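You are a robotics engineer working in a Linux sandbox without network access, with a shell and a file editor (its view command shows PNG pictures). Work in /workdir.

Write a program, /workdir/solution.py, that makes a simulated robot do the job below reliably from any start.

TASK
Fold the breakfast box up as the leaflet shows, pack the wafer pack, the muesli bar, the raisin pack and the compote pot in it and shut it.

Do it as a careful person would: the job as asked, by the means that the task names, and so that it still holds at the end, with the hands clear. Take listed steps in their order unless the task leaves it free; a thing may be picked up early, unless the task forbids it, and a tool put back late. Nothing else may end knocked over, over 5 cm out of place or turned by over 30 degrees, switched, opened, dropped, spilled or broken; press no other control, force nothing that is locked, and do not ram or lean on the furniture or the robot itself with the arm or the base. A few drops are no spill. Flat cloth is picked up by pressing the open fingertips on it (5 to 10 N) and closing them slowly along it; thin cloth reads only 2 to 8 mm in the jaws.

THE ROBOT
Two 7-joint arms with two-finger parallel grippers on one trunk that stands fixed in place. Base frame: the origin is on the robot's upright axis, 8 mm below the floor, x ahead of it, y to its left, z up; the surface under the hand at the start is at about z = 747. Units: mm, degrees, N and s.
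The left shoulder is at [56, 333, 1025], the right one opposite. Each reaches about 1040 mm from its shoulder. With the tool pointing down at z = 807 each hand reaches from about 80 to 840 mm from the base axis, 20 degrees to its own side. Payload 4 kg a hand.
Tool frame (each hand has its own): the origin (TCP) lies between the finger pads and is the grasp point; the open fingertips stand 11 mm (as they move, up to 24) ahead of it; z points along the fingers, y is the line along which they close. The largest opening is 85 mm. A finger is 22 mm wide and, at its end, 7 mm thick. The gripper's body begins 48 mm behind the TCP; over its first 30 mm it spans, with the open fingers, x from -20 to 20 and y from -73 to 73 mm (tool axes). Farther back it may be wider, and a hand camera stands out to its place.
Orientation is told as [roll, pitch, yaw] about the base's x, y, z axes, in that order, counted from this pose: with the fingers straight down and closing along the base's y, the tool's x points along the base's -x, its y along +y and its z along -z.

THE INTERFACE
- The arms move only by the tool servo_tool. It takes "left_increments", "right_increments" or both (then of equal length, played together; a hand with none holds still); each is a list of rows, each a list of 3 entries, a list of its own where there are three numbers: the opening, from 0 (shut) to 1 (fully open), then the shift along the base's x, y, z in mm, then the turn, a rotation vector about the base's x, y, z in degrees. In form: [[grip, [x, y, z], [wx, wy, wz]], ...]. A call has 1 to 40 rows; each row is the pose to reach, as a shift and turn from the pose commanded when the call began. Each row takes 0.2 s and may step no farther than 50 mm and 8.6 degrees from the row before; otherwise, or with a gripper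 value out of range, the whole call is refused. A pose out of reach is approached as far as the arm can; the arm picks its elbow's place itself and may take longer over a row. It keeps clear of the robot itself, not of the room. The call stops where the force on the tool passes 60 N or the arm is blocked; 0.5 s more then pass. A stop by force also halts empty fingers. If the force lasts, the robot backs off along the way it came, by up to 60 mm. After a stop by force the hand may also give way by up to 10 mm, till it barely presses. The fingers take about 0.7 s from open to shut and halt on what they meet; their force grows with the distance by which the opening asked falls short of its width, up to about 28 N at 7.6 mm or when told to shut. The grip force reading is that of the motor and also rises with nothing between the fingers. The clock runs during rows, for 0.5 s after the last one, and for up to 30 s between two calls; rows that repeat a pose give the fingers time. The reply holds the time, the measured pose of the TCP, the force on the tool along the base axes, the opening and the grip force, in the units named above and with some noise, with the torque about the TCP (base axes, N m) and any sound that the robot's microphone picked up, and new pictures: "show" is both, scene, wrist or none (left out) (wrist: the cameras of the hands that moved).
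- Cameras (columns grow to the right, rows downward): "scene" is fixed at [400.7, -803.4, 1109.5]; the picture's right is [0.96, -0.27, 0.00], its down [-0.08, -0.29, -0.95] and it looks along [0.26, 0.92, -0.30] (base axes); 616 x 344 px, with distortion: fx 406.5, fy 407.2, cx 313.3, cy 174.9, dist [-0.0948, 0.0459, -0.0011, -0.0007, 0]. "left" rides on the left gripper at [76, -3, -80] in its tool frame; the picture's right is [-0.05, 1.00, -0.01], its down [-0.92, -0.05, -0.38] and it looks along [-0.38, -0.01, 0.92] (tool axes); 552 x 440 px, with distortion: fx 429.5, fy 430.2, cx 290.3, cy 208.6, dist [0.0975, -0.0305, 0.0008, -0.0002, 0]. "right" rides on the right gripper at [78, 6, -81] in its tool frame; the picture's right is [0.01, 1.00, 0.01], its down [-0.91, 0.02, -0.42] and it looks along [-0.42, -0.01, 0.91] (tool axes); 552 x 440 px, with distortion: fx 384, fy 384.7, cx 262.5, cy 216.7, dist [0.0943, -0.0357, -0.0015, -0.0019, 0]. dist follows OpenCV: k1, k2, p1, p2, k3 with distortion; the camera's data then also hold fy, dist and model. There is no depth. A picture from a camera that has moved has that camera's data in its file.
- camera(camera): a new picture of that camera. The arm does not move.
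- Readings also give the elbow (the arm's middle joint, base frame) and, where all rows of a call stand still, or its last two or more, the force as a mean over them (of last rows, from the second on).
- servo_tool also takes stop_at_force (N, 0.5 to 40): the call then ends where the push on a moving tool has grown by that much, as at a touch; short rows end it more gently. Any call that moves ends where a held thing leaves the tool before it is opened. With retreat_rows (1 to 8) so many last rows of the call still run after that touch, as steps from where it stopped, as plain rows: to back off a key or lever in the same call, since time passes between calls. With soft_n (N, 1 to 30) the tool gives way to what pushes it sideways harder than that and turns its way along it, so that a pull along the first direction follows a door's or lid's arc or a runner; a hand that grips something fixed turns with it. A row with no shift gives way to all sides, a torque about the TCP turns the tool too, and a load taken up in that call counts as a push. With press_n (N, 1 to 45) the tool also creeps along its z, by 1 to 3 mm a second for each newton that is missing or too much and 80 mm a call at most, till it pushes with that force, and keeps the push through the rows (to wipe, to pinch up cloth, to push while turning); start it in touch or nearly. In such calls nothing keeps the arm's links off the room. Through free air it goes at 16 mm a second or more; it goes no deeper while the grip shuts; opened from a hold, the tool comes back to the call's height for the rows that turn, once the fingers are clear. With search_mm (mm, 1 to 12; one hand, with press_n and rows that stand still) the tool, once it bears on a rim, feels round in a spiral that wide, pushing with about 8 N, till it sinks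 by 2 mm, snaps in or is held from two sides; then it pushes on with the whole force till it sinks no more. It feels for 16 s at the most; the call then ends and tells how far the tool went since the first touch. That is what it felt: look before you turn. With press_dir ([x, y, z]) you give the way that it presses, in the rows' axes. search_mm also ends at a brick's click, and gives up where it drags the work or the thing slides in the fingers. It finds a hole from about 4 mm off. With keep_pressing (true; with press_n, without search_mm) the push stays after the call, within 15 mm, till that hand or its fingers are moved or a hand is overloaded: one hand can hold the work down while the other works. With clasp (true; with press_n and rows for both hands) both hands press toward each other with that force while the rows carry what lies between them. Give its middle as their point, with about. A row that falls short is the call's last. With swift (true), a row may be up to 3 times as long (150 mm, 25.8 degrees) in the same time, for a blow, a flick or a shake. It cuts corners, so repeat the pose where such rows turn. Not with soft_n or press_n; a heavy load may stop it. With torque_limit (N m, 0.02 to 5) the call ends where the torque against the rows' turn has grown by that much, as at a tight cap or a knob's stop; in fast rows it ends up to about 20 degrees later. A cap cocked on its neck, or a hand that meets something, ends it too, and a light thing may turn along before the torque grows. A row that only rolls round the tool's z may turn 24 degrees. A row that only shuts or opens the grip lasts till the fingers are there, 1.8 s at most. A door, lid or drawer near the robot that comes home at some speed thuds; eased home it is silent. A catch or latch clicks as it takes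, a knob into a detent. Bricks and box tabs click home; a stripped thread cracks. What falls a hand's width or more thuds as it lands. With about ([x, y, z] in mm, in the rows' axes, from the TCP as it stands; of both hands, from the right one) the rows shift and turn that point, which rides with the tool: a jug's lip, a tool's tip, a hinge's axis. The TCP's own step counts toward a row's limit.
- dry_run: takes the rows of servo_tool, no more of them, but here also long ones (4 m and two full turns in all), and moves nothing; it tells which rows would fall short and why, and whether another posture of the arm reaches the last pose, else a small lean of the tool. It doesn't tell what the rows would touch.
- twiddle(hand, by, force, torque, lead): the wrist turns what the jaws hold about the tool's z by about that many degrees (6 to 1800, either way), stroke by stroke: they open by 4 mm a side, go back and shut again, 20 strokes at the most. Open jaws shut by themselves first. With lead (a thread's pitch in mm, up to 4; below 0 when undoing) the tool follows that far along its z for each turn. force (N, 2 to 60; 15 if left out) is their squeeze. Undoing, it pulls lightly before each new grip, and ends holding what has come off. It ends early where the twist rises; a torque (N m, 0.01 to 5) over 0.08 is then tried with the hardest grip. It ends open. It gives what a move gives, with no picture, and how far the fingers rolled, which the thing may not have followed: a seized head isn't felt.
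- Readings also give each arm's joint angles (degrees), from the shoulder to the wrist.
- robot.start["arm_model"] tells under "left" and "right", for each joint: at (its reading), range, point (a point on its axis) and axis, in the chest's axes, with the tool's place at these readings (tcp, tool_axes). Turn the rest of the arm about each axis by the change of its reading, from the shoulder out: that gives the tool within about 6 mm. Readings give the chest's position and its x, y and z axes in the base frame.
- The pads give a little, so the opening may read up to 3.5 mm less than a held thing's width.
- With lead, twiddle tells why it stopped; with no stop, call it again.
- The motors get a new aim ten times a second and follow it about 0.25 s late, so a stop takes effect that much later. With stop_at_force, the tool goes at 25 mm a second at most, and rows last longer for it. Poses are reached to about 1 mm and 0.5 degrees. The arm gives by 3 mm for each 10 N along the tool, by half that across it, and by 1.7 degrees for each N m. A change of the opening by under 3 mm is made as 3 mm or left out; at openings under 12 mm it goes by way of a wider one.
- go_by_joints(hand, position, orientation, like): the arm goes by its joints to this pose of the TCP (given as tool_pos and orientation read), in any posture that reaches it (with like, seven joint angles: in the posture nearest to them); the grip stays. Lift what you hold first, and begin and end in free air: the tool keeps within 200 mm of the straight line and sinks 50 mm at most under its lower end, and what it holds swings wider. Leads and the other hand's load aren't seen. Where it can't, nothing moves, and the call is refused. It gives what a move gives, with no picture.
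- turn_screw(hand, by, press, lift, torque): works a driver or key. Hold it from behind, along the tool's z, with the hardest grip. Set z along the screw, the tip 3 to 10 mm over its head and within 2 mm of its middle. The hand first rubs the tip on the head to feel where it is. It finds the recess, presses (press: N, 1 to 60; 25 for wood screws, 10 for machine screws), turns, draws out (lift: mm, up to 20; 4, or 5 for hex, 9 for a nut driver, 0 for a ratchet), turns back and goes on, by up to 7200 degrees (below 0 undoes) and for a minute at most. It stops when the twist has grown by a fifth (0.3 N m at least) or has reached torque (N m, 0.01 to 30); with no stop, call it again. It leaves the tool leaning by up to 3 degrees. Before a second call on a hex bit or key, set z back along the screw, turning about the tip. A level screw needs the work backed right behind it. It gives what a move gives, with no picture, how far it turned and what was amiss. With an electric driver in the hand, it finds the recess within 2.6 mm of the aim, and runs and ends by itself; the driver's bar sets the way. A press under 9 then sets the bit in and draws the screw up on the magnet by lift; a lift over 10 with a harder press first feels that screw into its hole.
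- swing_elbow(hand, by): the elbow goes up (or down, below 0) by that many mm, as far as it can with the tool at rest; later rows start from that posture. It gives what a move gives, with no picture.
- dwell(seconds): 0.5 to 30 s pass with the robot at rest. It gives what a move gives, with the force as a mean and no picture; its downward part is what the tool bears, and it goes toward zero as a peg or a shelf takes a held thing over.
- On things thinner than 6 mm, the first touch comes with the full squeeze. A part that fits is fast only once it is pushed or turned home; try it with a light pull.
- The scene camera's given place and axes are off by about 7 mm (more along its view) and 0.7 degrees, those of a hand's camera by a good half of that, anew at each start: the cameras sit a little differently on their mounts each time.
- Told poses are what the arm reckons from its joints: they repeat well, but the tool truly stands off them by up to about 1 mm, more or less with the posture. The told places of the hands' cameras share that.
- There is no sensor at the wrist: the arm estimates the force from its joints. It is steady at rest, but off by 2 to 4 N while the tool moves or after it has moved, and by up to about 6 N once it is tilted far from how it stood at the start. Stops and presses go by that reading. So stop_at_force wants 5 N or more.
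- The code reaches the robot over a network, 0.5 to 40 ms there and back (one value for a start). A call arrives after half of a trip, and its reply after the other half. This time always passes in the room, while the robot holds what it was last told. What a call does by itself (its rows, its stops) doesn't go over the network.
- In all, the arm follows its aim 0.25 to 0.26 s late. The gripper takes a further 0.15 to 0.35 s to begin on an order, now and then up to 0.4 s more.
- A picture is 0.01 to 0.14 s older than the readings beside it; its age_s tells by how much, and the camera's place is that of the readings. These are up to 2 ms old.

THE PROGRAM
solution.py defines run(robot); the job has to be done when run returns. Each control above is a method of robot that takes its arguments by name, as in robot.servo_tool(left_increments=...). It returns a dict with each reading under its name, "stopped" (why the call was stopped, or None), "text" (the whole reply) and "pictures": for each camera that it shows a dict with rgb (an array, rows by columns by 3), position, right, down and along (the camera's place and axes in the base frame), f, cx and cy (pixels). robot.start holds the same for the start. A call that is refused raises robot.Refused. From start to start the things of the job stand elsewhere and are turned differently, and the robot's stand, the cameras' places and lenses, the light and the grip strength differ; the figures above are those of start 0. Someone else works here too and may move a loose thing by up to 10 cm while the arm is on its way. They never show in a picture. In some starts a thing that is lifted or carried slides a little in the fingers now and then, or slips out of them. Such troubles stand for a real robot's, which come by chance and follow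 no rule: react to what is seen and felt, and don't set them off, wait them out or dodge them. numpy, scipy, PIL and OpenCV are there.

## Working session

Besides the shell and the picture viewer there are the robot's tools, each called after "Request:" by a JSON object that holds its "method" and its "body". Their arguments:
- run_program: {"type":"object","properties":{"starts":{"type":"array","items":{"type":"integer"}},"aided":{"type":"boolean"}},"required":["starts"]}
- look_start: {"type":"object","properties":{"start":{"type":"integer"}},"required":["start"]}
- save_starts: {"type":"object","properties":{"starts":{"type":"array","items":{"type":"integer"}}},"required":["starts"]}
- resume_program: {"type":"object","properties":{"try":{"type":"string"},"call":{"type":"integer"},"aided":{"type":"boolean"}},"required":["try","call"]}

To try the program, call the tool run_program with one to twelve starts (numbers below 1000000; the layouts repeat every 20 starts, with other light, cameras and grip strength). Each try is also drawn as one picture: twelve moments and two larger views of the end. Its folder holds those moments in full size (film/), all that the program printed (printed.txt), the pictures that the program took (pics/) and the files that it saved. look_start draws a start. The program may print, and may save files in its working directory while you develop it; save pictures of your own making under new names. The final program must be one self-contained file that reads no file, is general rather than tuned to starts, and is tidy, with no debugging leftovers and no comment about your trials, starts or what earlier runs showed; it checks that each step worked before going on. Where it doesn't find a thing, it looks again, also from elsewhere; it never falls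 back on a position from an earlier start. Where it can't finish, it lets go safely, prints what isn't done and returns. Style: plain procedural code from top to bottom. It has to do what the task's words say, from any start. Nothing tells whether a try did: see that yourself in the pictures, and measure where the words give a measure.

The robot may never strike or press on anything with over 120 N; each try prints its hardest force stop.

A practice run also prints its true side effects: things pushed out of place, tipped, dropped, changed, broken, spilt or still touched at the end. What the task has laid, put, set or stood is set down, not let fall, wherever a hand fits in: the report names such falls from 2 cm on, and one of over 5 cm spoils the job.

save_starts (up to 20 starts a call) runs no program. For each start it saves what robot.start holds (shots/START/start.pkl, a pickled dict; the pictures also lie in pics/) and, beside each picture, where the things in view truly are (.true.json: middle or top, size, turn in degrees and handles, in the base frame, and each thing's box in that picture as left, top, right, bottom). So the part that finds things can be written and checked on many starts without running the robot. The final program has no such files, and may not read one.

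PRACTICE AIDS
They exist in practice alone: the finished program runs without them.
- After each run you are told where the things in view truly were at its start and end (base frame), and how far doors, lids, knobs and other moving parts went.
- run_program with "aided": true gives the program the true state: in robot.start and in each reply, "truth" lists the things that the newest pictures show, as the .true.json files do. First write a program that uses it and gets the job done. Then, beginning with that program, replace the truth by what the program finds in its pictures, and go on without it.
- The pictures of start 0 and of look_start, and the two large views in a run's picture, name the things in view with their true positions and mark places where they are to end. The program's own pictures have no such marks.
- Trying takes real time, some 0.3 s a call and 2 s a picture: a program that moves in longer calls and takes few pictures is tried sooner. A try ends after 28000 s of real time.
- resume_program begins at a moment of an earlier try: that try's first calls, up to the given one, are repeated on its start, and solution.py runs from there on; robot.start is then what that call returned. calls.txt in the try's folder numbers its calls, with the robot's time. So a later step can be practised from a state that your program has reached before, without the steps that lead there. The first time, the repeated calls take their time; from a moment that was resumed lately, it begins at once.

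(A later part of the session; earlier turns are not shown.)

Request:
{"method": "run_program", "body": {"starts": [220,221,222,223,224,225,226,227,228,229], "aided": true}}

```text
start 220: the program ran to its end; ended at 970 s after 529 calls; force stops 0; side effects: none; picture: runs/072_start220/film.png
truly, at the start (base frame, mm): breakfast box middle [575.0, 158.0, 749.0], turned 160.0 degrees; wafer pack middle [576.0, 552.0, 759.0], turned 95.0 degrees; breakfast box inside top [575.0, 156.0, 750.0], turned 160.0 degrees; muesli bar middle [598.0, -304.0, 756.0], turned -143.0 degrees; raisin pack middle [443.0, 451.0, 757.0], turned -25.0 degrees; compote pot middle [802.0, -235.0, 760.0], turned 172.0 degrees; breakfast box lid middle [499.0, -50.0, 749.0], turned to 0.0 degrees (shut 90.0, open 0.0); breakfast box right front ear middle [498.0, 306.0, 749.0], turned to -0.0 degrees (shut 90.0, open 0.0); breakfast box right lid wing middle [392.0, -15.0, 749.0], turned to 0.0 degrees (shut 90.0, open 0.0); breakfast box lid flap middle [464.0, -147.0, 749.0], turned to 0.0 degrees (shut 90.0, open 0.0); breakfast box back wall middle [536.0, 51.0, 749.0], turned to -0.0 degrees (shut 90.0, open 0.0); breakfast box inner wall middle [634.0, 320.0, 749.0], turned to -0.0 degrees (shut 90.0, open 0.0); breakfast box right back ear middle [421.0, 94.0, 749.0], turned to 0.0 degrees (shut 90.0, open 0.0); breakfast box wall top middle [624.0, 292.0, 749.0], turned to -0.0 degrees (shut 90.0, open 0.0); breakfast box left lid wing middle [604.0, -92.0, 749.0], turned to 0.0 degrees (shut 90.0, open 0.0); breakfast box front wall middle [614.0, 264.0, 749.0], turned to -0.0 degrees (shut 90.0, open 0.0)
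truly, at the end (base frame, mm): breakfast box middle [483.0, 104.0, 749.0], turned -179.0 degrees; short divider middle [614.0, -560.0, 771.0], turned 4.0 degrees; long divider middle [617.0, -599.0, 771.0], turned 4.0 degrees; short divider middle [619.0, -637.0, 771.0], turned 4.0 degrees; divider holder middle [619.0, -637.0, 755.0], turned -86.0 degrees; long divider middle [622.0, -676.0, 771.0], turned 4.0 degrees; breakfast box wall top middle [481.0, 187.0, 802.0], turned to 89.5 degrees (shut 90.0, open 0.0); short divider middle [625.0, -714.0, 771.0], turned 4.0 degrees; breakfast box front wall middle [481.0, 191.0, 776.0], turned to 89.5 degrees (shut 90.0, open 0.0); breakfast box lid flap middle [482.0, 180.0, 778.0], turned to 89.3 degrees (shut 90.0, open 0.0); breakfast box left front ear middle [549.0, 189.0, 776.0], turned to 89.6 degrees (shut 90.0, open 0.0)
truly, parts that move: breakfast box lid turns from 90 (shut) to 0 (open) degrees: 0 at the start, -1.1 to 90.9 on the way, 90.9 at the end; breakfast box right front ear turns from 90 (shut) to 0 (open) degrees: -0 at the start, -33.9 to 148.8 on the way, 89.6 at the end; breakfast box right lid wing turns from 90 (shut) to 0 (open) degrees: 0 at the start, 0 to 163.3 on the way, 94.4 at the end; breakfast box lid flap turns from 90 (shut) to 0 (open) degrees: 0 at the start, 0 to 115.4 on the way, 89.3 at the end; breakfast box back wall turns from 90 (shut) to 0 (open) degrees: -0 at the start, -2.4 to 90.5 on the way, 89.7 at the end; breakfast box inner wall turns from 90 (shut) to 0 (open) degrees: -0 at the start, -0 to 108.9 on the way, 89.7 at the end; breakfast box right back ear turns from 90 (shut) to 0 (open) degrees: 0 at the start, -33.8 to 147.1 on the way, 89.6 at the end;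 breakfast box wall top turns from 90 (shut) to 0 (open) degrees: -0 at the start, -0.1 to 108.7 on the way, 89.5 at the end

start 221: the program ran to its end; ended at 1137 s after 663 calls; force stops 0; side effects: none; picture: runs/072_start221/film.png
truly, at the start (base frame, mm): breakfast box middle [554.0, 64.0, 745.0], turned 177.0 degrees; wafer pack middle [447.0, 438.0, 755.0], turned 170.0 degrees; breakfast box inside top [554.0, 62.0, 746.0], turned 177.0 degrees; muesli bar middle [472.0, 310.0, 753.0], turned 39.0 degrees; raisin pack middle [430.0, -298.0, 753.0], turned 115.0 degrees; compote pot middle [550.0, -362.0, 755.0], turned -54.0 degrees; breakfast box lid middle [544.0, -157.0, 745.0], turned to 0.0 degrees (shut 90.0, open 0.0); breakfast box lid flap middle [540.0, -260.0, 745.0], turned to 0.0 degrees (shut 90.0, open 0.0); breakfast box right lid wing middle [432.0, -156.0, 745.0], turned to 0.0 degrees (shut 90.0, open 0.0); breakfast box left lid wing middle [657.0, -165.0, 745.0], turned to 0.0 degrees (shut 90.0, open 0.0); breakfast box back wall middle [549.0, -49.0, 745.0], turned to -0.0 degrees (shut 90.0, open 0.0); breakfast box right back ear middle [426.0, -43.0, 745.0], turned to 0.0 degrees (shut 90.0, open 0.0); breakfast box right front ear middle [436.0, 182.0, 745.0], turned to -0.0 degrees (shut 90.0, open 0.0); breakfast box left back ear middle [672.0, -54.0, 745.0], turned to 0.0 degrees (shut 90.0, open 0.0); breakfast box right side middle [431.0, 69.0, 745.0], turned to 0.0 degrees (shut 90.0, open 0.0); breakfast box front wall middle [559.0, 177.0, 745.0], turned to -0.0 degrees (shut 90.0, open 0.0)
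truly, at the end (base frame, mm): breakfast box middle [469.0, 89.0, 745.0], turned -178.0 degrees; short divider middle [581.0, -534.0, 769.0], turned -3.0 degrees; long divider middle [579.0, -577.0, 769.0], turned -3.0 degrees; short divider middle [577.0, -620.0, 769.0], turned -3.0 degrees; divider holder middle [577.0, -620.0, 752.0], turned -93.0 degrees; long divider middle [575.0, -663.0, 769.0], turned -3.0 degrees; breakfast box wall top middle [467.0, 172.0, 798.0], turned to 87.8 degrees (shut 90.0, open 0.0); short divider middle [600.0, -749.0, 765.0], turned 7.0 degrees; breakfast box front wall middle [467.0, 176.0, 772.0], turned to 89.5 degrees (shut 90.0, open 0.0); breakfast box inner wall middle [467.0, 168.0, 772.0], turned to 91.4 degrees (shut 90.0, open 0.0); breakfast box lid flap middle [467.0, 164.0, 774.0], turned to 87.2 degrees (shut 90.0, open 0.0)
truly, parts that move: breakfast box lid turns from 90 (shut) to 0 (open) degrees: 0 at the start, -1.1 to 92.7 on the way, 92.7 at the end; breakfast box lid flap turns from 90 (shut) to 0 (open) degrees: 0 at the start, 0 to 121 on the way, 87.2 at the end; breakfast box right lid wing turns from 90 (shut) to 0 (open) degrees: 0 at the start, 0 to 163.1 on the way, 94 at the end; breakfast box left lid wing turns from 90 (shut) to 0 (open) degrees: 0 at the start, 0 to 169.7 on the way, 97.5 at the end; breakfast box back wall turns from 90 (shut) to 0 (open) degrees: -0 at the start, -2.4 to 90.5 on the way, 88 at the end; breakfast box right back ear turns from 90 (shut) to 0 (open) degrees: 0 at the start, -36.1 to 149 on the way, 89.5 at the end; breakfast box right front ear turns from 90 (shut) to 0 (open) degrees: -0 at the start, -36.1 to 146.4 on the way, 89.6 at the end; breakfast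 box left back ear turns from 90 (shut) to 0 (open) degrees: 0 at the start, -31.9 to 146.5 on the way, 89.7 at the end

start 222: the program ran to its end; ended at 1137 s after 652 calls; force stops 0; side effects: none; picture: runs/072_start222/film.png
truly, at the start (base frame, mm): breakfast box middle [620.0, -56.0, 733.0], turned 1.0 degrees; wafer pack middle [460.0, 357.0, 743.0], turned 81.0 degrees; breakfast box inside top [620.0, -55.0, 735.0], turned 1.0 degrees; muesli bar middle [647.0, 379.0, 742.0], turned -144.0 degrees; raisin pack middle [463.0, -277.0, 741.0], turned 13.0 degrees; compote pot middle [804.0, -280.0, 743.0], turned -136.0 degrees; breakfast box inner wall middle [624.0, -229.0, 733.0], turned to -0.0 degrees (shut 90.0, open 0.0); breakfast box left front ear middle [500.0, -172.0, 733.0], turned to -0.0 degrees (shut 90.0, open 0.0); breakfast box wall top middle [624.0, -200.0, 733.0], turned to -0.0 degrees (shut 90.0, open 0.0); breakfast box front wall middle [623.0, -170.0, 733.0], turned to -0.0 degrees (shut 90.0, open 0.0); breakfast box left side middle [497.0, -59.0, 733.0], turned to 0.0 degrees (shut 90.0, open 0.0); breakfast box left lid wing middle [502.0, 165.0, 733.0], turned to 0.0 degrees (shut 90.0, open 0.0); breakfast box right front ear middle [746.0, -166.0, 733.0], turned to -0.0 degrees (shut 90.0, open 0.0); breakfast box left back ear middle [495.0, 53.0, 733.0], turned to 0.0 degrees (shut 90.0, open 0.0); breakfast box lid middle [615.0, 165.0, 733.0], turned to 0.0 degrees (shut 90.0, open 0.0); breakfast box lid flap middle [613.0, 268.0, 733.0], turned to 0.0 degrees (shut 90.0, open 0.0)
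truly, at the end (base frame, mm): breakfast box middle [503.0, -81.0, 733.0], turned -1.0 degrees; short divider middle [649.0, -655.0, 755.0], turned 7.0 degrees; long divider middle [653.0, -694.0, 755.0], turned 7.0 degrees; breakfast box wall top middle [502.0, -164.0, 787.0], turned to 88.0 degrees (shut 90.0, open 0.0); breakfast box front wall middle [501.0, -168.0, 760.0], turned to 89.5 degrees (shut 90.0, open 0.0); short divider middle [658.0, -733.0, 755.0], turned 7.0 degrees; breakfast box inner wall middle [502.0, -161.0, 761.0], turned to 91.2 degrees (shut 90.0, open 0.0); divider holder middle [658.0, -733.0, 740.0], turned -83.0 degrees; breakfast box right front ear middle [569.0, -165.0, 760.0], turned to 89.6 degrees (shut 90.0, open 0.0); long divider middle [662.0, -771.0, 755.0], turned 7.0 degrees
truly, parts that move: breakfast box inner wall turns from 90 (shut) to 0 (open) degrees: -0 at the start, -0 to 107.8 on the way, 91.2 at the end; breakfast box left front ear turns from 90 (shut) to 0 (open) degrees: -0 at the start, -41.3 to 147.2 on the way, 89.6 at the end; breakfast box wall top turns from 90 (shut) to 0 (open) degrees: -0 at the start, -0.1 to 106.6 on the way, 88 at the end; breakfast box front wall turns from 90 (shut) to 0 (open) degrees: -0 at the start, -0 to 91.2 on the way, 89.5 at the end; breakfast box left side turns from 90 (shut) to 0 (open) degrees: 0 at the start, 0 to 150.1 on the way, 89.1 at the end; breakfast box left lid wing turns from 90 (shut) to 0 (open) degrees: 0 at the start, 0 to 164.7 on the way, 95.3 at the end; breakfast box right front ear turns from 90 (shut) to 0 (open) degrees: -0 at the start, -29.5 to 147.1 on the way, 89.6 at the end; breakfast box left back ear turns from 90 (shut) to 0 (open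) degrees: 0 at the start, -41.3 to 147.1 on the way, 89.5 at the end

start 223: the program ran to its end; ended at 987 s after 539 calls; force stops 0; side effects: none; picture: runs/072_start223/film.png
truly, at the start (base frame, mm): breakfast box middle [610.0, 12.0, 738.0], turned 175.0 degrees; wafer pack middle [527.0, 334.0, 747.0], turned 56.0 degrees; breakfast box inside top [610.0, 10.0, 739.0], turned 175.0 degrees; muesli bar middle [707.0, 378.0, 746.0], turned -127.0 degrees; raisin pack middle [609.0, -487.0, 746.0], turned 120.0 degrees; compote pot middle [736.0, -391.0, 749.0], turned 65.0 degrees; breakfast box right front ear middle [498.0, 135.0, 738.0], turned to -0.0 degrees (shut 90.0, open 0.0); breakfast box wall top middle [623.0, 154.0, 738.0], turned to -0.0 degrees (shut 90.0, open 0.0); breakfast box front wall middle [621.0, 124.0, 738.0], turned to -0.0 degrees (shut 90.0, open 0.0); breakfast box inner wall middle [626.0, 183.0, 738.0], turned to -0.0 degrees (shut 90.0, open 0.0); breakfast box right lid wing middle [477.0, -201.0, 738.0], turned to 0.0 degrees (shut 90.0, open 0.0); breakfast box right side middle [487.0, 23.0, 738.0], turned to 0.0 degrees (shut 90.0, open 0.0); breakfast box lid middle [589.0, -209.0, 738.0], turned to 0.0 degrees (shut 90.0, open 0.0); breakfast box right back ear middle [477.0, -89.0, 738.0], turned to 0.0 degrees (shut 90.0, open 0.0); breakfast box back wall middle [599.0, -101.0, 738.0], turned to -0.0 degrees (shut 90.0, open 0.0); breakfast box lid flap middle [579.0, -312.0, 738.0], turned to 0.0 degrees (shut 90.0, open 0.0)
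truly, at the end (base frame, mm): breakfast box middle [527.0, 89.0, 738.0], turned -178.0 degrees; short divider middle [578.0, -655.0, 760.0], turned -3.0 degrees; long divider middle [575.0, -694.0, 760.0], turned -3.0 degrees; short divider middle [573.0, -733.0, 760.0], turned -3.0 degrees; divider holder middle [573.0, -733.0, 744.0], turned -93.0 degrees; breakfast box wall top middle [524.0, 173.0, 791.0], turned to 88.2 degrees (shut 90.0, open 0.0); long divider middle [571.0, -773.0, 760.0], turned -3.0 degrees; breakfast box front wall middle [524.0, 176.0, 765.0], turned to 89.5 degrees (shut 90.0, open 0.0); breakfast box inner wall middle [524.0, 169.0, 765.0], turned to 91.0 degrees (shut 90.0, open 0.0); breakfast box lid flap middle [525.0, 164.0, 768.0], turned to 87.0 degrees (shut 90.0, open 0.0); breakfast box left front ear middle [591.0, 175.0, 765.0], turned to 89.6 degrees (shut 90.0, open 0.0); short divider middle [568.0, -812.0, 760.0], turned -3.0 degrees
truly, parts that move: breakfast box right front ear turns from 90 (shut) to 0 (open) degrees: -0 at the start, -36.3 to 145.9 on the way, 89.6 at the end; breakfast box wall top turns from 90 (shut) to 0 (open) degrees: -0 at the start, -0.1 to 107.1 on the way, 88.2 at the end; breakfast box front wall turns from 90 (shut) to 0 (open) degrees: -0 at the start, -0 to 91.1 on the way, 89.5 at the end; breakfast box inner wall turns from 90 (shut) to 0 (open) degrees: -0 at the start, -0.7 to 108.3 on the way, 91 at the end; breakfast box right lid wing turns from 90 (shut) to 0 (open) degrees: 0 at the start, 0 to 165.1 on the way, 95 at the end; breakfast box right side turns from 90 (shut) to 0 (open) degrees: 0 at the start, 0 to 148.9 on the way, 89.3 at the end; breakfast box lid turns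 from 90 (shut) to 0 (open) degrees: 0 at the start, -1 to 92.8 on the way, 92.8 at the end; breakfast box right back ear turns from 90 (shut) to 0 (open) degrees: 0 at the start, -36.2 to 146.1 on the way, 89.6 at the end

start 224: the program ran to its end; ended at 1123 s after 639 calls; force stops 0; side effects: none; picture: runs/072_start224/film.png
truly, at the start (base frame, mm): breakfast box middle [564.0, 110.0, 734.0], turned -173.0 degrees; wafer pack middle [786.0, 323.0, 743.0], turned 166.0 degrees; breakfast box inside top [564.0, 109.0, 735.0], turned -173.0 degrees; muesli bar middle [497.0, 424.0, 742.0], turned 99.0 degrees; raisin pack middle [747.0, -250.0, 743.0], turned 143.0 degrees; compote pot middle [473.0, -277.0, 744.0], turned 95.0 degrees; breakfast box right lid wing middle [480.0, -127.0, 734.0], turned to 0.0 degrees (shut 90.0, open 0.0); breakfast box right back ear middle [456.0, -17.0, 734.0], turned to 0.0 degrees (shut 90.0, open 0.0); breakfast box inner wall middle [542.0, 281.0, 734.0], turned to -0.0 degrees (shut 90.0, open 0.0); breakfast box wall top middle [546.0, 252.0, 734.0], turned to -0.0 degrees (shut 90.0, open 0.0); breakfast box lid middle [591.0, -109.0, 734.0], turned to 0.0 degrees (shut 90.0, open 0.0); breakfast box back wall middle [578.0, -2.0, 734.0], turned to -0.0 degrees (shut 90.0, open 0.0); breakfast box front wall middle [550.0, 223.0, 734.0], turned to -0.0 degrees (shut 90.0, open 0.0); breakfast box right side middle [442.0, 95.0, 734.0], turned to 0.0 degrees (shut 90.0, open 0.0); breakfast box left front ear middle [672.0, 237.0, 734.0], turned to -0.0 degrees (shut 90.0, open 0.0); breakfast box lid flap middle [604.0, -212.0, 734.0], turned to 0.0 degrees (shut 90.0, open 0.0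)
truly, at the end (base frame, mm): breakfast box middle [521.0, 102.0, 734.0], turned -177.0 degrees; short divider middle [646.0, -601.0, 755.0], turned 3.0 degrees; long divider middle [648.0, -638.0, 755.0], turned 3.0 degrees; short divider middle [650.0, -674.0, 755.0], turned 3.0 degrees; breakfast box wall top middle [516.0, 186.0, 787.0], turned to 89.6 degrees (shut 90.0, open 0.0); divider holder middle [650.0, -674.0, 740.0], turned -87.0 degrees; breakfast box front wall middle [516.0, 189.0, 761.0], turned to 89.5 degrees (shut 90.0, open 0.0); long divider middle [652.0, -711.0, 755.0], turned 3.0 degrees; breakfast box lid flap middle [517.0, 178.0, 763.0], turned to 87.8 degrees (shut 90.0, open 0.0); breakfast box left front ear middle [584.0, 189.0, 761.0], turned to 89.6 degrees (shut 90.0, open 0.0); short divider middle [654.0, -748.0, 755.0], turned 3.0 degrees
truly, parts that move: breakfast box right lid wing turns from 90 (shut) to 0 (open) degrees: 0 at the start, 0 to 166.8 on the way, 96.5 at the end; breakfast box right back ear turns from 90 (shut) to 0 (open) degrees: 0 at the start, -37.3 to 147.3 on the way, 89.5 at the end; breakfast box inner wall turns from 90 (shut) to 0 (open) degrees: -0 at the start, -0.1 to 108.9 on the way, 89.6 at the end; breakfast box wall top turns from 90 (shut) to 0 (open) degrees: -0 at the start, -0.1 to 111 on the way, 89.6 at the end; breakfast box lid turns from 90 (shut) to 0 (open) degrees: 0 at the start, -1 to 92.1 on the way, 92.1 at the end; breakfast box back wall turns from 90 (shut) to 0 (open) degrees: -0 at the start, -2.2 to 90.5 on the way, 88.6 at the end; breakfast box front wall turns from 90 (shut) to 0 (open) degrees: -0 at the start, -0 to 91.1 on the way, 89.5 at the end; breakfast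 box right side turns from 90 (shut) to 0 (open) degrees: 0 at the start, 0 to 149.2 on the way, 89.3 at the end

start 225: the program ran to its end; ended at 1055 s after 601 calls; force stops 0; side effects: none; picture: runs/072_start225/film.png
truly, at the start (base frame, mm): breakfast box middle [601.0, 32.0, 744.0], turned 159.0 degrees; wafer pack middle [579.0, 322.0, 753.0], turned 95.0 degrees; breakfast box inside top [600.0, 31.0, 745.0], turned 159.0 degrees; muesli bar middle [743.0, 436.0, 751.0], turned 122.0 degrees; raisin pack middle [696.0, -392.0, 752.0], turned -64.0 degrees; compote pot middle [743.0, -196.0, 755.0], turned 85.0 degrees; breakfast box right front ear middle [526.0, 181.0, 744.0], turned to -0.0 degrees (shut 90.0, open 0.0); breakfast box right lid wing middle [415.0, -137.0, 744.0], turned to 0.0 degrees (shut 90.0, open 0.0); breakfast box right back ear middle [446.0, -29.0, 744.0], turned to 0.0 degrees (shut 90.0, open 0.0); breakfast box lid middle [522.0, -174.0, 744.0], turned to 0.0 degrees (shut 90.0, open 0.0); breakfast box inner wall middle [662.0, 193.0, 744.0], turned to -0.0 degrees (shut 90.0, open 0.0); breakfast box back wall middle [560.0, -73.0, 744.0], turned to -0.0 degrees (shut 90.0, open 0.0); breakfast box wall top middle [652.0, 166.0, 744.0], turned to -0.0 degrees (shut 90.0, open 0.0); breakfast box front wall middle [641.0, 138.0, 744.0], turned to -0.0 degrees (shut 90.0, open 0.0); breakfast box right side middle [486.0, 76.0, 744.0], turned to 0.0 degrees (shut 90.0, open 0.0); breakfast box lid flap middle [485.0, -271.0, 744.0], turned to 0.0 degrees (shut 90.0, open 0.0)
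truly, at the end (base frame, mm): breakfast box middle [534.0, 103.0, 744.0], turned -179.0 degrees; short divider middle [663.0, -664.0, 765.0], turned 4.0 degrees; breakfast box wall top middle [532.0, 186.0, 797.0], turned to 90.1 degrees (shut 90.0, open 0.0); breakfast box front wall middle [532.0, 190.0, 771.0], turned to 89.5 degrees (shut 90.0, open 0.0); long divider middle [665.0, -702.0, 765.0], turned 4.0 degrees; breakfast box inner wall middle [532.0, 183.0, 771.0], turned to 89.1 degrees (shut 90.0, open 0.0); breakfast box lid flap middle [533.0, 179.0, 772.0], turned to 87.5 degrees (shut 90.0, open 0.0); breakfast box left front ear middle [600.0, 187.0, 771.0], turned to 89.6 degrees (shut 90.0, open 0.0); short divider middle [668.0, -741.0, 765.0], turned 4.0 degrees; divider holder middle [668.0, -741.0, 750.0], turned -86.0 degrees
truly, parts that move: breakfast box right front ear turns from 90 (shut) to 0 (open) degrees: -0 at the start, -44.8 to 147.2 on the way, 89.6 at the end; breakfast box right lid wing turns from 90 (shut) to 0 (open) degrees: 0 at the start, 0 to 166 on the way, 96 at the end; breakfast box right back ear turns from 90 (shut) to 0 (open) degrees: 0 at the start, -44.7 to 147.5 on the way, 89.5 at the end; breakfast box lid turns from 90 (shut) to 0 (open) degrees: 0 at the start, -1.1 to 92.4 on the way, 92.4 at the end; breakfast box inner wall turns from 90 (shut) to 0 (open) degrees: -0 at the start, -0 to 100 on the way, 89.1 at the end; breakfast box back wall turns from 90 (shut) to 0 (open) degrees: -0 at the start, -2.3 to 90.5 on the way, 88.5 at the end; breakfast box wall top turns from 90 (shut) to 0 (open) degrees: -0 at the start, -0.1 to 106.6 on the way, 90.1 at the end; breakfast box front wall turns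 from 90 (shut) to 0 (open) degrees: -0 at the start, -0 to 91 on the way, 89.5 at the end

start 226: the program ran to its end; ended at 933 s after 506 calls; force stops 0; side effects: none; picture: runs/072_start226/film.png
truly, at the start (base frame, mm): breakfast box middle [523.0, -23.0, 733.0], turned -166.0 degrees; wafer pack middle [486.0, 345.0, 743.0], turned 139.0 degrees; breakfast box inside top [523.0, -25.0, 735.0], turned -166.0 degrees; muesli bar middle [717.0, 319.0, 740.0], turned -93.0 degrees; raisin pack middle [751.0, -417.0, 742.0], turned -19.0 degrees; compote pot middle [536.0, -438.0, 744.0], turned -125.0 degrees; breakfast box inner wall middle [482.0, 145.0, 733.0], turned to -0.0 degrees (shut 90.0, open 0.0); breakfast box wall top middle [489.0, 116.0, 733.0], turned to -0.0 degrees (shut 90.0, open 0.0); breakfast box front wall middle [496.0, 87.0, 733.0], turned to -0.0 degrees (shut 90.0, open 0.0); breakfast box left front ear middle [616.0, 115.0, 733.0], turned to -0.0 degrees (shut 90.0, open 0.0); breakfast box right lid wing middle [466.0, -268.0, 733.0], turned to 0.0 degrees (shut 90.0, open 0.0); breakfast box right front ear middle [377.0, 57.0, 733.0], turned to -0.0 degrees (shut 90.0, open 0.0); breakfast box lid middle [575.0, -238.0, 733.0], turned to 0.0 degrees (shut 90.0, open 0.0); breakfast box right back ear middle [430.0, -162.0, 733.0], turned to 0.0 degrees (shut 90.0, open 0.0); breakfast box lid flap middle [599.0, -339.0, 733.0], turned to 0.0 degrees (shut 90.0, open 0.0); breakfast box left side middle [642.0, 6.0, 733.0], turned to 0.0 degrees (shut 90.0, open 0.0)
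truly, at the end (base frame, mm): breakfast box middle [468.0, 99.0, 733.0], turned -177.0 degrees; short divider middle [481.0, -655.0, 755.0], turned -4.0 degrees; long divider middle [478.0, -694.0, 755.0], turned -4.0 degrees; short divider middle [475.0, -733.0, 755.0], turned -4.0 degrees; divider holder middle [475.0, -733.0, 739.0], turned -94.0 degrees; breakfast box wall top middle [464.0, 183.0, 786.0], turned to 86.2 degrees (shut 90.0, open 0.0); long divider middle [472.0, -771.0, 755.0], turned -4.0 degrees; breakfast box front wall middle [463.0, 186.0, 760.0], turned to 89.5 degrees (shut 90.0, open 0.0); breakfast box inner wall middle [464.0, 179.0, 761.0], turned to 93.0 degrees (shut 90.0, open 0.0); breakfast box lid flap middle [464.0, 174.0, 763.0], turned to 87.0 degrees (shut 90.0, open 0.0); short divider middle [469.0, -810.0, 755.0], turned -4.0 degrees
truly, parts that move: breakfast box inner wall turns from 90 (shut) to 0 (open) degrees: -0 at the start, -0 to 108.9 on the way, 93 at the end; breakfast box wall top turns from 90 (shut) to 0 (open) degrees: -0 at the start, -0.1 to 104.3 on the way, 86.2 at the end; breakfast box front wall turns from 90 (shut) to 0 (open) degrees: -0 at the start, -0 to 90.7 on the way, 89.5 at the end; breakfast box left front ear turns from 90 (shut) to 0 (open) degrees: -0 at the start, -29.4 to 148.5 on the way, 89.6 at the end; breakfast box right lid wing turns from 90 (shut) to 0 (open) degrees: 0 at the start, 0 to 168.4 on the way, 97 at the end; breakfast box right front ear turns from 90 (shut) to 0 (open) degrees: -0 at the start, -48.2 to 145.9 on the way, 89.6 at the end; breakfast box lid turns from 90 (shut) to 0 (open) degrees: 0 at the start, -1.1 to 92.8 on the way, 92.8 at the end;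 breakfast box right back ear turns from 90 (shut) to 0 (open) degrees: 0 at the start, -48.1 to 146.8 on the way, 89.5 at the end

start 227: the program ran to its end; ended at 1020 s after 565 calls; force stops 0; side effects: none; picture: runs/072_start227/film.png
truly, at the start (base frame, mm): breakfast box middle [570.0, 115.0, 740.0], turned 145.0 degrees; wafer pack middle [710.0, 443.0, 749.0], turned 47.0 degrees; breakfast box inside top [569.0, 114.0, 741.0], turned 145.0 degrees; muesli bar middle [528.0, 461.0, 747.0], turned 162.0 degrees; raisin pack middle [525.0, -370.0, 748.0], turned -114.0 degrees; compote pot middle [546.0, -288.0, 751.0], turned 125.0 degrees; breakfast box left lid wing middle [533.0, -133.0, 740.0], turned to 0.0 degrees (shut 90.0, open 0.0); breakfast box right front ear middle [534.0, 278.0, 740.0], turned to -0.0 degrees (shut 90.0, open 0.0); breakfast box lid middle [442.0, -66.0, 740.0], turned to -0.0 degrees (shut 90.0, open 0.0); breakfast box left back ear middle [606.0, -47.0, 740.0], turned to 0.0 degrees (shut 90.0, open 0.0); breakfast box lid flap middle [383.0, -150.0, 740.0], turned to 0.0 degrees (shut 90.0, open 0.0); breakfast box wall top middle [652.0, 232.0, 740.0], turned to -0.0 degrees (shut 90.0, open 0.0); breakfast box inner wall middle [669.0, 257.0, 740.0], turned to -0.0 degrees (shut 90.0, open 0.0); breakfast box back wall middle [505.0, 23.0, 740.0], turned to -0.0 degrees (shut 90.0, open 0.0); breakfast box front wall middle [635.0, 208.0, 740.0], turned to -0.0 degrees (shut 90.0, open 0.0); breakfast box right side middle [469.0, 186.0, 740.0], turned to 0.0 degrees (shut 90.0, open 0.0)
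truly, at the end (base frame, mm): breakfast box middle [506.0, 120.0, 740.0], turned -179.0 degrees; short divider middle [576.0, -649.0, 761.0], turned -3.0 degrees; long divider middle [574.0, -687.0, 761.0], turned -3.0 degrees; breakfast box wall top middle [504.0, 203.0, 793.0], turned to 90.3 degrees (shut 90.0, open 0.0); short divider middle [573.0, -725.0, 761.0], turned -3.0 degrees; breakfast box front wall middle [504.0, 207.0, 766.0], turned to 89.5 degrees (shut 90.0, open 0.0); divider holder middle [573.0, -725.0, 746.0], turned -93.0 degrees; breakfast box inner wall middle [504.0, 200.0, 767.0], turned to 88.9 degrees (shut 90.0, open 0.0); breakfast box lid flap middle [504.0, 196.0, 768.0], turned to 88.4 degrees (shut 90.0, open 0.0); breakfast box left front ear middle [572.0, 205.0, 767.0], turned to 89.6 degrees (shut 90.0, open 0.0); long divider middle [571.0, -763.0, 761.0], turned -3.0 degrees; short divider middle [569.0, -801.0, 761.0], turned -3.0 degrees; breakfast box lid middle [506.0, 114.0, 792.0], turned to 91.6 degrees (shut 90.0, open 0.0)
truly, parts that move: breakfast box left lid wing turns from 90 (shut) to 0 (open) degrees: 0 at the start, 0 to 169.4 on the way, 97.8 at the end; breakfast box right front ear turns from 90 (shut) to 0 (open) degrees: -0 at the start, -36.8 to 147.3 on the way, 89.6 at the end; breakfast box lid turns from 90 (shut) to 0 (open) degrees: -0 at the start, -1.1 to 91.6 on the way, 91.6 at the end; breakfast box left back ear turns from 90 (shut) to 0 (open) degrees: 0 at the start, -28 to 149 on the way, 89.6 at the end; breakfast box lid flap turns from 90 (shut) to 0 (open) degrees: 0 at the start, 0 to 117.1 on the way, 88.4 at the end; breakfast box wall top turns from 90 (shut) to 0 (open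) degrees: -0 at the start, -0.1 to 101 on the way, 90.3 at the end; breakfast box inner wall turns from 90 (shut) to 0 (open) degrees: -0 at the start, -0 to 109.1 on the way, 88.9 at the end; breakfast box back wall turns from 90 (shut) to 0 (open) degrees: -0 at the start, -2.3 to 90.5 on the way, 89.2 at the end

start 228: the program ran to its end; ended at 1093 s after 626 calls; force stops 0; side effects: none; picture: runs/072_start228/film.png
truly, at the start (base frame, mm): breakfast box middle [460.0, 101.0, 739.0], turned 166.0 degrees; wafer pack middle [468.0, 392.0, 749.0], turned 146.0 degrees; breakfast box inside top [460.0, 99.0, 740.0], turned 166.0 degrees; muesli bar middle [542.0, -393.0, 747.0], turned 86.0 degrees; raisin pack middle [617.0, 295.0, 748.0], turned -25.0 degrees; compote pot middle [368.0, -450.0, 749.0], turned 131.0 degrees; breakfast box front wall middle [487.0, 211.0, 739.0], turned to -0.0 degrees (shut 90.0, open 0.0); breakfast box wall top middle [494.0, 240.0, 739.0], turned to -0.0 degrees (shut 90.0, open 0.0); breakfast box inner wall middle [501.0, 268.0, 739.0], turned to -0.0 degrees (shut 90.0, open 0.0); breakfast box left front ear middle [606.0, 181.0, 739.0], turned to -0.0 degrees (shut 90.0, open 0.0); breakfast box right front ear middle [367.0, 239.0, 739.0], turned to -0.0 degrees (shut 90.0, open 0.0); breakfast box left side middle [580.0, 72.0, 739.0], turned to 0.0 degrees (shut 90.0, open 0.0); breakfast box right side middle [341.0, 130.0, 739.0], turned to 0.0 degrees (shut 90.0, open 0.0); breakfast box left lid wing middle [517.0, -144.0, 739.0], turned to 0.0 degrees (shut 90.0, open 0.0); breakfast box lid flap middle [383.0, -215.0, 739.0], turned to 0.0 degrees (shut 90.0, open 0.0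); breakfast box back wall middle [434.0, -9.0, 739.0], turned to -0.0 degrees (shut 90.0, open 0.0)
truly, at the end (base frame, mm): breakfast box middle [461.0, 99.0, 739.0], turned -179.0 degrees; short divider middle [457.0, -635.0, 761.0], turned -2.0 degrees; long divider middle [440.0, -674.0, 761.0], turned -2.0 degrees; short divider middle [453.0, -713.0, 761.0], turned -2.0 degrees; divider holder middle [453.0, -713.0, 745.0], turned -92.0 degrees; long divider middle [437.0, -753.0, 761.0], turned -2.0 degrees; breakfast box wall top middle [459.0, 182.0, 792.0], turned to 86.1 degrees (shut 90.0, open 0.0); breakfast box front wall middle [459.0, 185.0, 765.0], turned to 89.5 degrees (shut 90.0, open 0.0); breakfast box inner wall middle [459.0, 178.0, 766.0], turned to 93.1 degrees (shut 90.0, open 0.0); short divider middle [435.0, -789.0, 761.0], turned -2.0 degrees; breakfast box lid flap middle [459.0, 174.0, 768.0], turned to 87.2 degrees (shut 90.0, open 0.0); breakfast box left front ear middle [527.0, 184.0, 766.0], turned to 89.6 degrees (shut 90.0, open 0.0)
truly, parts that move: breakfast box front wall turns from 90 (shut) to 0 (open) degrees: -0 at the start, -0 to 91 on the way, 89.5 at the end; breakfast box wall top turns from 90 (shut) to 0 (open) degrees: -0 at the start, -0.1 to 103.3 on the way, 86.1 at the end; breakfast box inner wall turns from 90 (shut) to 0 (open) degrees: -0 at the start, -0 to 109.2 on the way, 93.1 at the end; breakfast box left front ear turns from 90 (shut) to 0 (open) degrees: -0 at the start, -36.4 to 146.3 on the way, 89.6 at the end; breakfast box right front ear turns from 90 (shut) to 0 (open) degrees: -0 at the start, -35.4 to 146.8 on the way, 89.6 at the end; breakfast box left side turns from 90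 (shut) to 0 (open) degrees: 0 at the start, 0 to 149 on the way, 89.3 at the end; breakfast box right side turns from 90 (shut) to 0 (open) degrees: 0 at the start, 0 to 148.7 on the way, 89.3 at the end; breakfast box left lid wing turns from 90 (shut) to 0 (open) degrees: 0 at the start, 0 to 169.1 on the way, 97.6 at the end

start 229: the program ran to its end; ended at 1054 s after 593 calls; force stops 0; side effects: none; picture: runs/072_start229/film.png
truly, at the start (base frame, mm): breakfast box middle [581.0, -32.0, 734.0], turned 171.0 degrees; wafer pack middle [525.0, -425.0, 744.0], turned 8.0 degrees; breakfast box inside top [580.0, -33.0, 735.0], turned 171.0 degrees; muesli bar middle [376.0, 203.0, 741.0], turned 89.0 degrees; raisin pack middle [657.0, 442.0, 743.0], turned 28.0 degrees; compote pot middle [362.0, -101.0, 743.0], turned 54.0 degrees; breakfast box lid middle [547.0, -250.0, 734.0], turned to 0.0 degrees (shut 90.0, open 0.0); breakfast box right lid wing middle [436.0, -237.0, 734.0], turned to 0.0 degrees (shut 90.0, open 0.0); breakfast box back wall middle [564.0, -144.0, 734.0], turned to -0.0 degrees (shut 90.0, open 0.0); breakfast box right back ear middle [442.0, -124.0, 734.0], turned to 0.0 degrees (shut 90.0, open 0.0); breakfast box lid flap middle [532.0, -353.0, 734.0], turned to 0.0 degrees (shut 90.0, open 0.0); breakfast box right front ear middle [476.0, 98.0, 734.0], turned to -0.0 degrees (shut 90.0, open 0.0); breakfast box left lid wing middle [658.0, -271.0, 734.0], turned to 0.0 degrees (shut 90.0, open 0.0); breakfast box left back ear middle [685.0, -161.0, 734.0], turned to 0.0 degrees (shut 90.0, open 0.0); breakfast box right side middle [459.0, -13.0, 734.0], turned to 0.0 degrees (shut 90.0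, open 0.0); breakfast box inner wall middle [607.0, 139.0, 734.0], turned to -0.0 degrees (shut 90.0, open 0.0)
truly, at the end (base frame, mm): breakfast box middle [469.0, 92.0, 734.0], turned -180.0 degrees; short divider middle [603.0, -609.0, 757.0], turned -24.0 degrees; long divider middle [587.0, -646.0, 757.0], turned -24.0 degrees; short divider middle [570.0, -683.0, 757.0], turned -24.0 degrees; divider holder middle [570.0, -683.0, 741.0], turned -114.0 degrees; long divider middle [553.0, -721.0, 757.0], turned -24.0 degrees; breakfast box wall top middle [469.0, 175.0, 787.0], turned to 90.5 degrees (shut 90.0, open 0.0); short divider middle [537.0, -758.0, 757.0], turned -24.0 degrees; breakfast box front wall middle [469.0, 178.0, 761.0], turned to 89.5 degrees (shut 90.0, open 0.0); breakfast box inner wall middle [469.0, 171.0, 761.0], turned to 88.8 degrees (shut 90.0, open 0.0); breakfast box lid flap middle [469.0, 167.0, 763.0], turned to 86.8 degrees (shut 90.0, open 0.0); breakfast box left front ear middle [536.0, 175.0, 761.0], turned to 89.6 degrees (shut 90.0, open 0.0)
truly, parts that move: breakfast box lid turns from 90 (shut) to 0 (open) degrees: 0 at the start, -1 to 93 on the way, 93 at the end; breakfast box right lid wing turns from 90 (shut) to 0 (open) degrees: 0 at the start, 0 to 164.2 on the way, 94.5 at the end; breakfast box back wall turns from 90 (shut) to 0 (open) degrees: -0 at the start, -2.3 to 88.8 on the way, 87.7 at the end; breakfast box right back ear turns from 90 (shut) to 0 (open) degrees: 0 at the start, -41.2 to 146.7 on the way, 89.5 at the end; breakfast box lid flap turns from 90 (shut) to 0 (open) degrees: 0 at the start, 0 to 111.2 on the way, 86.8 at the end; breakfast box right front ear turns from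 90 (shut) to 0 (open) degrees: -0 at the start, -41.3 to 145.3 on the way, 89.6 at the end; breakfast box left lid wing turns from 90 (shut) to 0 (open) degrees: 0 at the start, 0 to 166.7 on the way, 95.7 at the end; breakfast box left back ear turns from 90 (shut) to 0 (open) degrees: 0 at the start, -42.5 to 147.3 on the way, 89.5 at the end
```

```bash
cd /workdir && ./R 072; for d in runs/072_*; do echo $d; grep -E 'm roll_front_wall:(2[0-9])' $d/log.txt | cut -c1-110 | head -9; done | head -60
```

```text
072_start220 shut_lid c529 t=970 w(-56,2) m(63,2) r(6,-48) c(8,17) picks6 finds0 minq0.70 A 86,86,82,83,82,81,45,46,50,98,94,30,30 shutq
    !! set_down:7<pack:11 stopped in row 7 (right hand): the force 
072_start221 shut_lid c663 t=1138 w(-56,2) m(62,2) r(7,-46) c(6,20) picks8 finds0 minq0.82 A 85,85,80,84,84,82,44,44,51,96,96,28,28 shutq
072_start222 shut_lid c652 t=1137 w(-53,1) m(61,-1) r(6,-48) c(7,18) picks7 finds0 minq0.79 A 85,82,82,82,84,83,44,45,50,99,97,25,26 shutq
    !! set_down:7<pack:11 stopped in row 7 (right hand): the force 
072_start223 shut_lid c539 t=987 w(-54,-1) m(61,-0) r(6,-49) c(6,16) picks6 finds0 minq0.77 A 85,82,86,83,81,82,44,45,50,97,97,28,28 shutq
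072_start224 shut_lid c639 t=1122 w(-54,-1) m(62,-1) r(7,-50) c(7,20) picks8 finds0 minq0.78 A 84,82,82,82,84,84,45,46,51,96,97,28,28 shutq
    !! set_down:7<park:12 stopped in row 7 (right hand): the force 
072_start225 shut_lid c601 t=1055 w(-56,0) m(61,3) r(5,-49) c(4,16) picks7 finds0 minq0.73 A 85,86,83,83,86,84,44,43,51,101,97,29,28 shutq
    !! set_down:7<park:12 stopped in row 7 (right hand): the force 
072_start226 shut_lid c506 t=933 w(-55,1) m(62,-0) r(4,-51) c(5,17) picks5 finds0 minq0.73 A 85,87,85,84,86,83,45,39,52,98,98,26,27 shutq
072_start227 shut_lid c565 t=1020 w(-53,-2) m(61,-1) r(6,-48) c(5,19) picks7 finds0 minq0.60 A 85,85,83,81,85,81,45,46,52,100,96,57,32 shutq
072_start228 shut_lid c626 t=1093 w(-57,0) m(62,-0) r(3,-46) c(5,19) picks7 finds0 minq0.83 A 85,85,80,83,86,81,45,44,50,98,96,29,29 shutq
072_start229 shut_lid c593 t=1054 w(-53,0) m(62,-2) r(7,-50) c(8,18) picks7 finds0 minq0.82 A 87,86,81,85,84,81,44,39,50,96,96,26,26 shutq
    !! set_down:7<park:12 stopped in row 7 (right hand): the force 
    !! set_down:7<pack:11 stopped in row 7 (right hand): the force 
runs/072_start220
m roll_front_wall:20<fold_front_wall:3 c230 t=443 l[-1.3, 78.0, 71.9] F[-1, 3, 3] o46.7 g0
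m roll_front_wall:21<fold_front_wall:3 c231 t=447 l[-1.4, 67.3, 41.1] F[-1, 0, 4] o44.0 g0
m roll_front_wall:23<fold_front_wall:3 c232 t=448 l[-0.7, 69.7, 29.4] F[-2, 0, 6] o37.6 g1
m roll_front_wall:23<fold_front_wall:3 c233 t=449 l[-0.2, 75.0, 23.7] F[-1, -1, 5] o27.5 g2
m roll_front_wall:23<fold_front_wall:3 c234 t=451 l[1.1, 74.3, 5.7] F[0, 0, 8] o28.0 g4
m roll_front_wall:24<fold_front_wall:3 c235 t=453 l[0.8, 83.8, 5.7] F[1, 1, 7] o9.1 g25
m roll_front_wall:26<fold_front_wall:3 c236 t=455 l[0.8, 83.9, 5.6] F[1, -8, 10] o9.1 g25
m roll_front_wall:29<fold_front_wall:3 c237 t=457 l[0.2, 83.6, 8.5] F[0, 1, 1] o30.4 g0
runs/072_start221
m roll_front_wall:20<fold_front_wall:3 c315 t=550 l[-1.5, 77.7, 71.3] F[-2, 4, 0] o46.4 g1
m roll_front_wall:21<fold_front_wall:3 c316 t=554 l[-1.6, 66.9, 40.8] F[-1, 2, 2] o44.1 g0
m roll_front_wall:23<fold_front_wall:3 c317 t=556 l[-1.0, 68.8, 29.2] F[-2, 0, 3] o37.6 g1
m roll_front_wall:23<fold_front_wall:3 c318 t=557 l[-0.8, 74.1, 22.5] F[-1, 0, 3] o27.3 g4
m roll_front_wall:23<fold_front_wall:3 c319 t=559 l[0.5, 73.7, 8.1] F[-2, 0, 10] o27.9 g7
m roll_front_wall:24<fold_front_wall:3 c320 t=560 l[0.7, 75.7, 7.8] F[-1, -10, 9] o24.8 g20
m roll_front_wall:26<fold_front_wall:3 c321 t=563 l[0.6, 78.6, 7.8] F[-2, -13, 12] o19.5 g17
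m roll_front_wall:26<fold_front_wall:3 c322 t=565 l[0.8, 84.2, 6.8] F[-1, -13, 11] o9.2 g18
m roll_front_wall:29<fold_front_wall:3 c323 t=567 l[-0.0, 82.7, 7.8] F[-1, -1, -2] o30.4 g0
runs/072_start222
m roll_front_wall:20<fold_front_wall:3 c290 t=533 r[-0.8, 76.7, 72.2] F[4, 6, -2] o46.8 g1
m roll_front_wall:21<fold_front_wall:3 c291 t=536 r[-1.9, 65.9, 40.1] F[-1, 2, 7] o44.5 g1
m roll_front_wall:23<fold_front_wall:3 c292 t=538 r[-0.9, 69.2, 29.3] F[-1, 3, 8] o37.2 g2
m roll_front_wall:23<fold_front_wall:3 c293 t=539 r[-0.8, 73.8, 23.3] F[-1, 0, 8] o27.6 g3
m roll_front_wall:23<fold_front_wall:3 c294 t=542 r[0.0, 73.3, 4.7] F[-1, 1, 10] o28.9 g5
m roll_front_wall:24<fold_front_wall:3 c295 t=544 r[-0.0, 76.8, 4.9] F[1, -6, 6] o22.0 g17
m roll_front_wall:26<fold_front_wall:3 c296 t=546 r[-0.3, 83.4, 4.4] F[0, -7, 9] o9.2 g22
m roll_front_wall:29<fold_front_wall:3 c297 t=547 r[0.1, 82.5, 8.6] F[-1, 0, 0] o30.4 g0
runs/072_start223
m roll_front_wall:20<fold_front_wall:3 c218 t=437 l[0.2, 77.1, 71.4] F[-1, 3, 1] o46.8 g2
m roll_front_wall:21<fold_front_wall:3 c219 t=441 l[-0.4, 66.0, 39.3] F[-2, 0, 5] o43.6 g1
m roll_front_wall:23<fold_front_wall:3 c220 t=442 l[-0.6, 68.3, 28.8] F[-3, 1, 6] o38.0 g1
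m roll_front_wall:23<fold_front_wall:3 c221 t=444 l[0.1, 73.8, 23.7] F[-2, 1, 8] o27.2 g3
m roll_front_wall:23<fold_front_wall:3 c222 t=446 l[1.2, 72.9, 4.9] F[-1, 1, 8] o29.2 g4
m roll_front_wall:24<fold_front_wall:3 c223 t=448 l[1.0, 77.7, 4.7] F[0, -3, 6] o20.4 g23
m roll_front_wall:26<fold_front_wall:3 c224 t=450 l[1.0, 83.4, 4.1] F[-1, -7, 10] o9.2 g18
m roll_front_wall:29<fold_front_wall:3 c225 t=452 l[0.8, 82.1, 7.5] F[-2, 0, -1] o30.4 g0
runs/072_start224
m roll_front_wall:20<fold_front_wall:3 c295 t=542 l[-0.2, 77.7, 71.5] F[1, 4, 1] o46.8 g0
m roll_front_wall:21<fold_front_wall:3 c296 t=546 l[-1.7, 67.1, 39.1] F[0, 1, 4] o43.5 g0
m roll_front_wall:23<fold_front_wall:3 c297 t=548 l[-1.0, 69.8, 27.9] F[-1, 0, 6] o37.2 g1
m roll_front_wall:23<fold_front_wall:3 c298 t=549 l[-0.8, 75.1, 22.7] F[-2, 1, 8] o27.5 g3
m roll_front_wall:23<fold_front_wall:3 c299 t=551 l[0.1, 74.1, 5.1] F[0, -1, 9] o29.2 g5
m roll_front_wall:24<fold_front_wall:3 c300 t=554 l[-0.1, 84.1, 4.6] F[-1, 1, 8] o9.2 g20
m roll_front_wall:26<fold_front_wall:3 c301 t=556 l[-0.1, 84.3, 4.4] F[-2, -8, 10] o9.2 g24
m roll_front_wall:29<fold_front_wall:3 c302 t=558 l[0.5, 83.4, 7.6] F[-1, 1, -1] o30.5 g0
runs/072_start225
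m roll_front_wall:20<fold_front_wall:3 c269 t=491 l[-1.5, 77.8, 71.3] F[-3, 4, 3] o46.1 g1
m roll_front_wall:21<fold_front_wall:3 c270 t=495 l[-2.3, 66.8, 39.4] F[0, 1, 7] o43.2 g1
m roll_front_wall:23<fold_front_wall:3 c271 t=496 l[-1.9, 69.8, 28.7] F[-1, 0, 8] o36.8 g2
m roll_front_wall:23<fold_front_wall:3 c272 t=497 l[-1.4, 74.9, 21.6] F[1, 0, 5] o26.9 g4
m roll_front_wall:23<fold_front_wall:3 c273 t=499 l[-0.5, 74.5, 8.3] F[-1, 2, 14] o27.5 g7
m roll_front_wall:24<fold_front_wall:3 c274 t=500 l[-0.2, 77.1, 8.1] F[0, -6, 13] o23.2 g21
m roll_front_wall:26<fold_front_wall:3 c275 t=502 l[-0.3, 79.9, 7.9] F[-2, -11, 16] o17.9 g20
m roll_front_wall:26<fold_front_wall:3 c276 t=505 l[-0.0, 85.0, 6.4] F[-2, -12, 15] o8.8 g14
m roll_front_wall:29<fold_front_wall:3 c277 t=507 l[-0.9, 83.4, 7.9] F[0, 1, 1] o30.4 g0
runs/072_start226
m roll_front_wall:20<fold_front_wall:3 c190 t=393 l[-0.4, 78.6, 69.7] F[0, 4, 0] o45.7 g0
m roll_front_wall:21<fold_front_wall:3 c191 t=397 l[-0.6, 67.1, 39.9] F[-1, 1, 4] o43.2 g0
m roll_front_wall:23<fold_front_wall:3 c192 t=398 l[-0.4, 69.5, 28.8] F[0, 0, 5] o36.0 g2
```

```bash
cd /workdir && grep -nE '^(a |b look|==)' runs/072_start227/log.txt | sed -n '30,80p' | cut -c1-170
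```

```text
219:== fold_front_wall c273 t=513
223:b look_at_box:20<raise_lid:3 c277 q=0.97 [515.0, 98.8, 360.4] box[1.0, -0.8, 0.2] 0.6
234:b look_at_box:20<lid_is_up:3 c289 q=0.81 [515.4, 99.4, 360.4] Lid=27 box[0.6, -0.4, 0.2] -0.4
235:a lid_is_up:3<raise_lid:6 c289 back wall 46 true 0.1
236:== raise_lid c290 t=552
243:b look_at_box:20<hold:12 c297 q=0.76 [518.3, 97.1, 359.7] Bw=32 Lid=13 box[-2.1, -26.1, 72.2] 0.3 tilt45
252:b look_at_box:20<crease:21 c307 q=0.90 [515.1, 96.7, 360.4] Fl=54 box[0.7, -25.7, 72.2] -0.4 tilt45
253:a crease:21<fold_wings_and_flap:3 c307 flap 52 true 54.4
263:b look_at_box:20<crease:21 c318 q=0.81 [518.1, 96.1, 359.6] Lw=98 box[-1.9, -25.2, 72.2] 0.4 tilt45
264:a crease:21<fold_wings_and_flap:5 c318 far wing 100 true 98.0
273:b look_at_box:20<crease:21 c328 q=0.82 [518.9, 97.6, 359.5] Rw=94 box[-2.7, -26.6, 72.2] 0.5 tilt45
274:a crease:21<fold_wings_and_flap:5 c328 near wing 96 true 94.3
280:b look_at_box:20<unhold:2 c334 q=0.60 [515.2, 93.1, 360.8] box[-0.3, -9.1, 43.2] 0.2 tilt30
287:b look_at_box:20<lid_is_up:3 c341 q=0.89 [514.5, 114.4, 360.3] Top=90 In=89 Lid=21 box[-0.5, -0.4, 0.2] -0.3
288:a lid_is_up:3<fold_wings_and_flap:12 c341 back wall 57 true 31.9
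289:== fold_wings_and_flap c342 t=656
311:b look_at_box:20<see_packed:2 c388 q=0.90 [514.2, 114.4, 360.3] box[-0.2, -0.4, 0.2] -0.3
314:b look_at_box:20<see_packed:2 c390 q=0.90 [514.6, 114.6, 360.2] box[-0.6, -0.6, 0.2] -0.2
320:b look_at_box:20<see_packed:2 c395 q=0.83 [507.0, 114.5, 361.3] box[1.0, -0.6, 0.2] -0.3
326:b look_at_box:20<see_packed:2 c400 q=0.88 [506.0, 114.5, 361.2] box[-0.1, -0.5, 0.2] -0.2
352:b look_at_box:20<see_packed:2 c443 q=0.88 [505.9, 114.5, 361.3] box[0.1, -0.5, 0.2] -0.3
355:b look_at_box:20<see_packed:2 c445 q=0.90 [505.8, 114.4, 361.3] box[0.2, -0.4, 0.2] -0.3
361:b look_at_box:20<see_packed:2 c450 q=0.86 [506.1, 114.3, 361.2] box[0.9, -0.3, 0.2] -0.2
364:b look_at_box:20<see_packed:2 c452 q=0.89 [506.1, 114.3, 361.3] box[0.9, -0.3, 0.2] -0.3
367:b look_at_box:20<see_packed:2 c454 q=0.88 [506.1, 114.3, 361.3] box[0.9, -0.3, 0.2] -0.3
395:b look_at_box:20<see_packed:2 c499 q=0.86 [506.1, 114.7, 361.3] box[0.8, -0.7, 0.2] -0.3
411:b look_at_box:20<see_packed:2 c532 q=0.85 [506.9, 114.2, 361.2] box[0.1, -0.2, 0.2] -0.2
414:b look_at_box:20<see_packed:2 c534 q=0.90 [506.5, 114.3, 361.2] box[0.5, -0.3, 0.2] -0.2
417:b look_at_box:20<see_packed:2 c536 q=0.87 [506.5, 114.3, 361.2] box[0.5, -0.3, 0.2] -0.2
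420:b look_at_box:20<see_packed:2 c538 q=0.87 [506.5, 114.2, 361.2] box[0.5, -0.3, 0.2] -0.2
423:b look_at_box:20<see_packed:2 c540 q=0.92 [506.6, 114.2, 361.1] box[0.4, -0.2, 0.2] -0.1
425:== pack_food c541 t=959
427:b look_at_box:20<lid_is_up:3 c543 q=0.83 [506.3, 114.8, 361.2] box[0.6, -0.8, 0.2] -0.2
428:a lid_is_up:3<shut_lid:1 c543 back wall 32 true 31.9
443:b look_at_box:20<is_shut:4 c560 q=0.82 [505.9, 120.6, 361.5] Lid=92 Fl=88 box[0.1, -0.6, 0.2] -0.5
449:== shut_lid c565 t=1020
```

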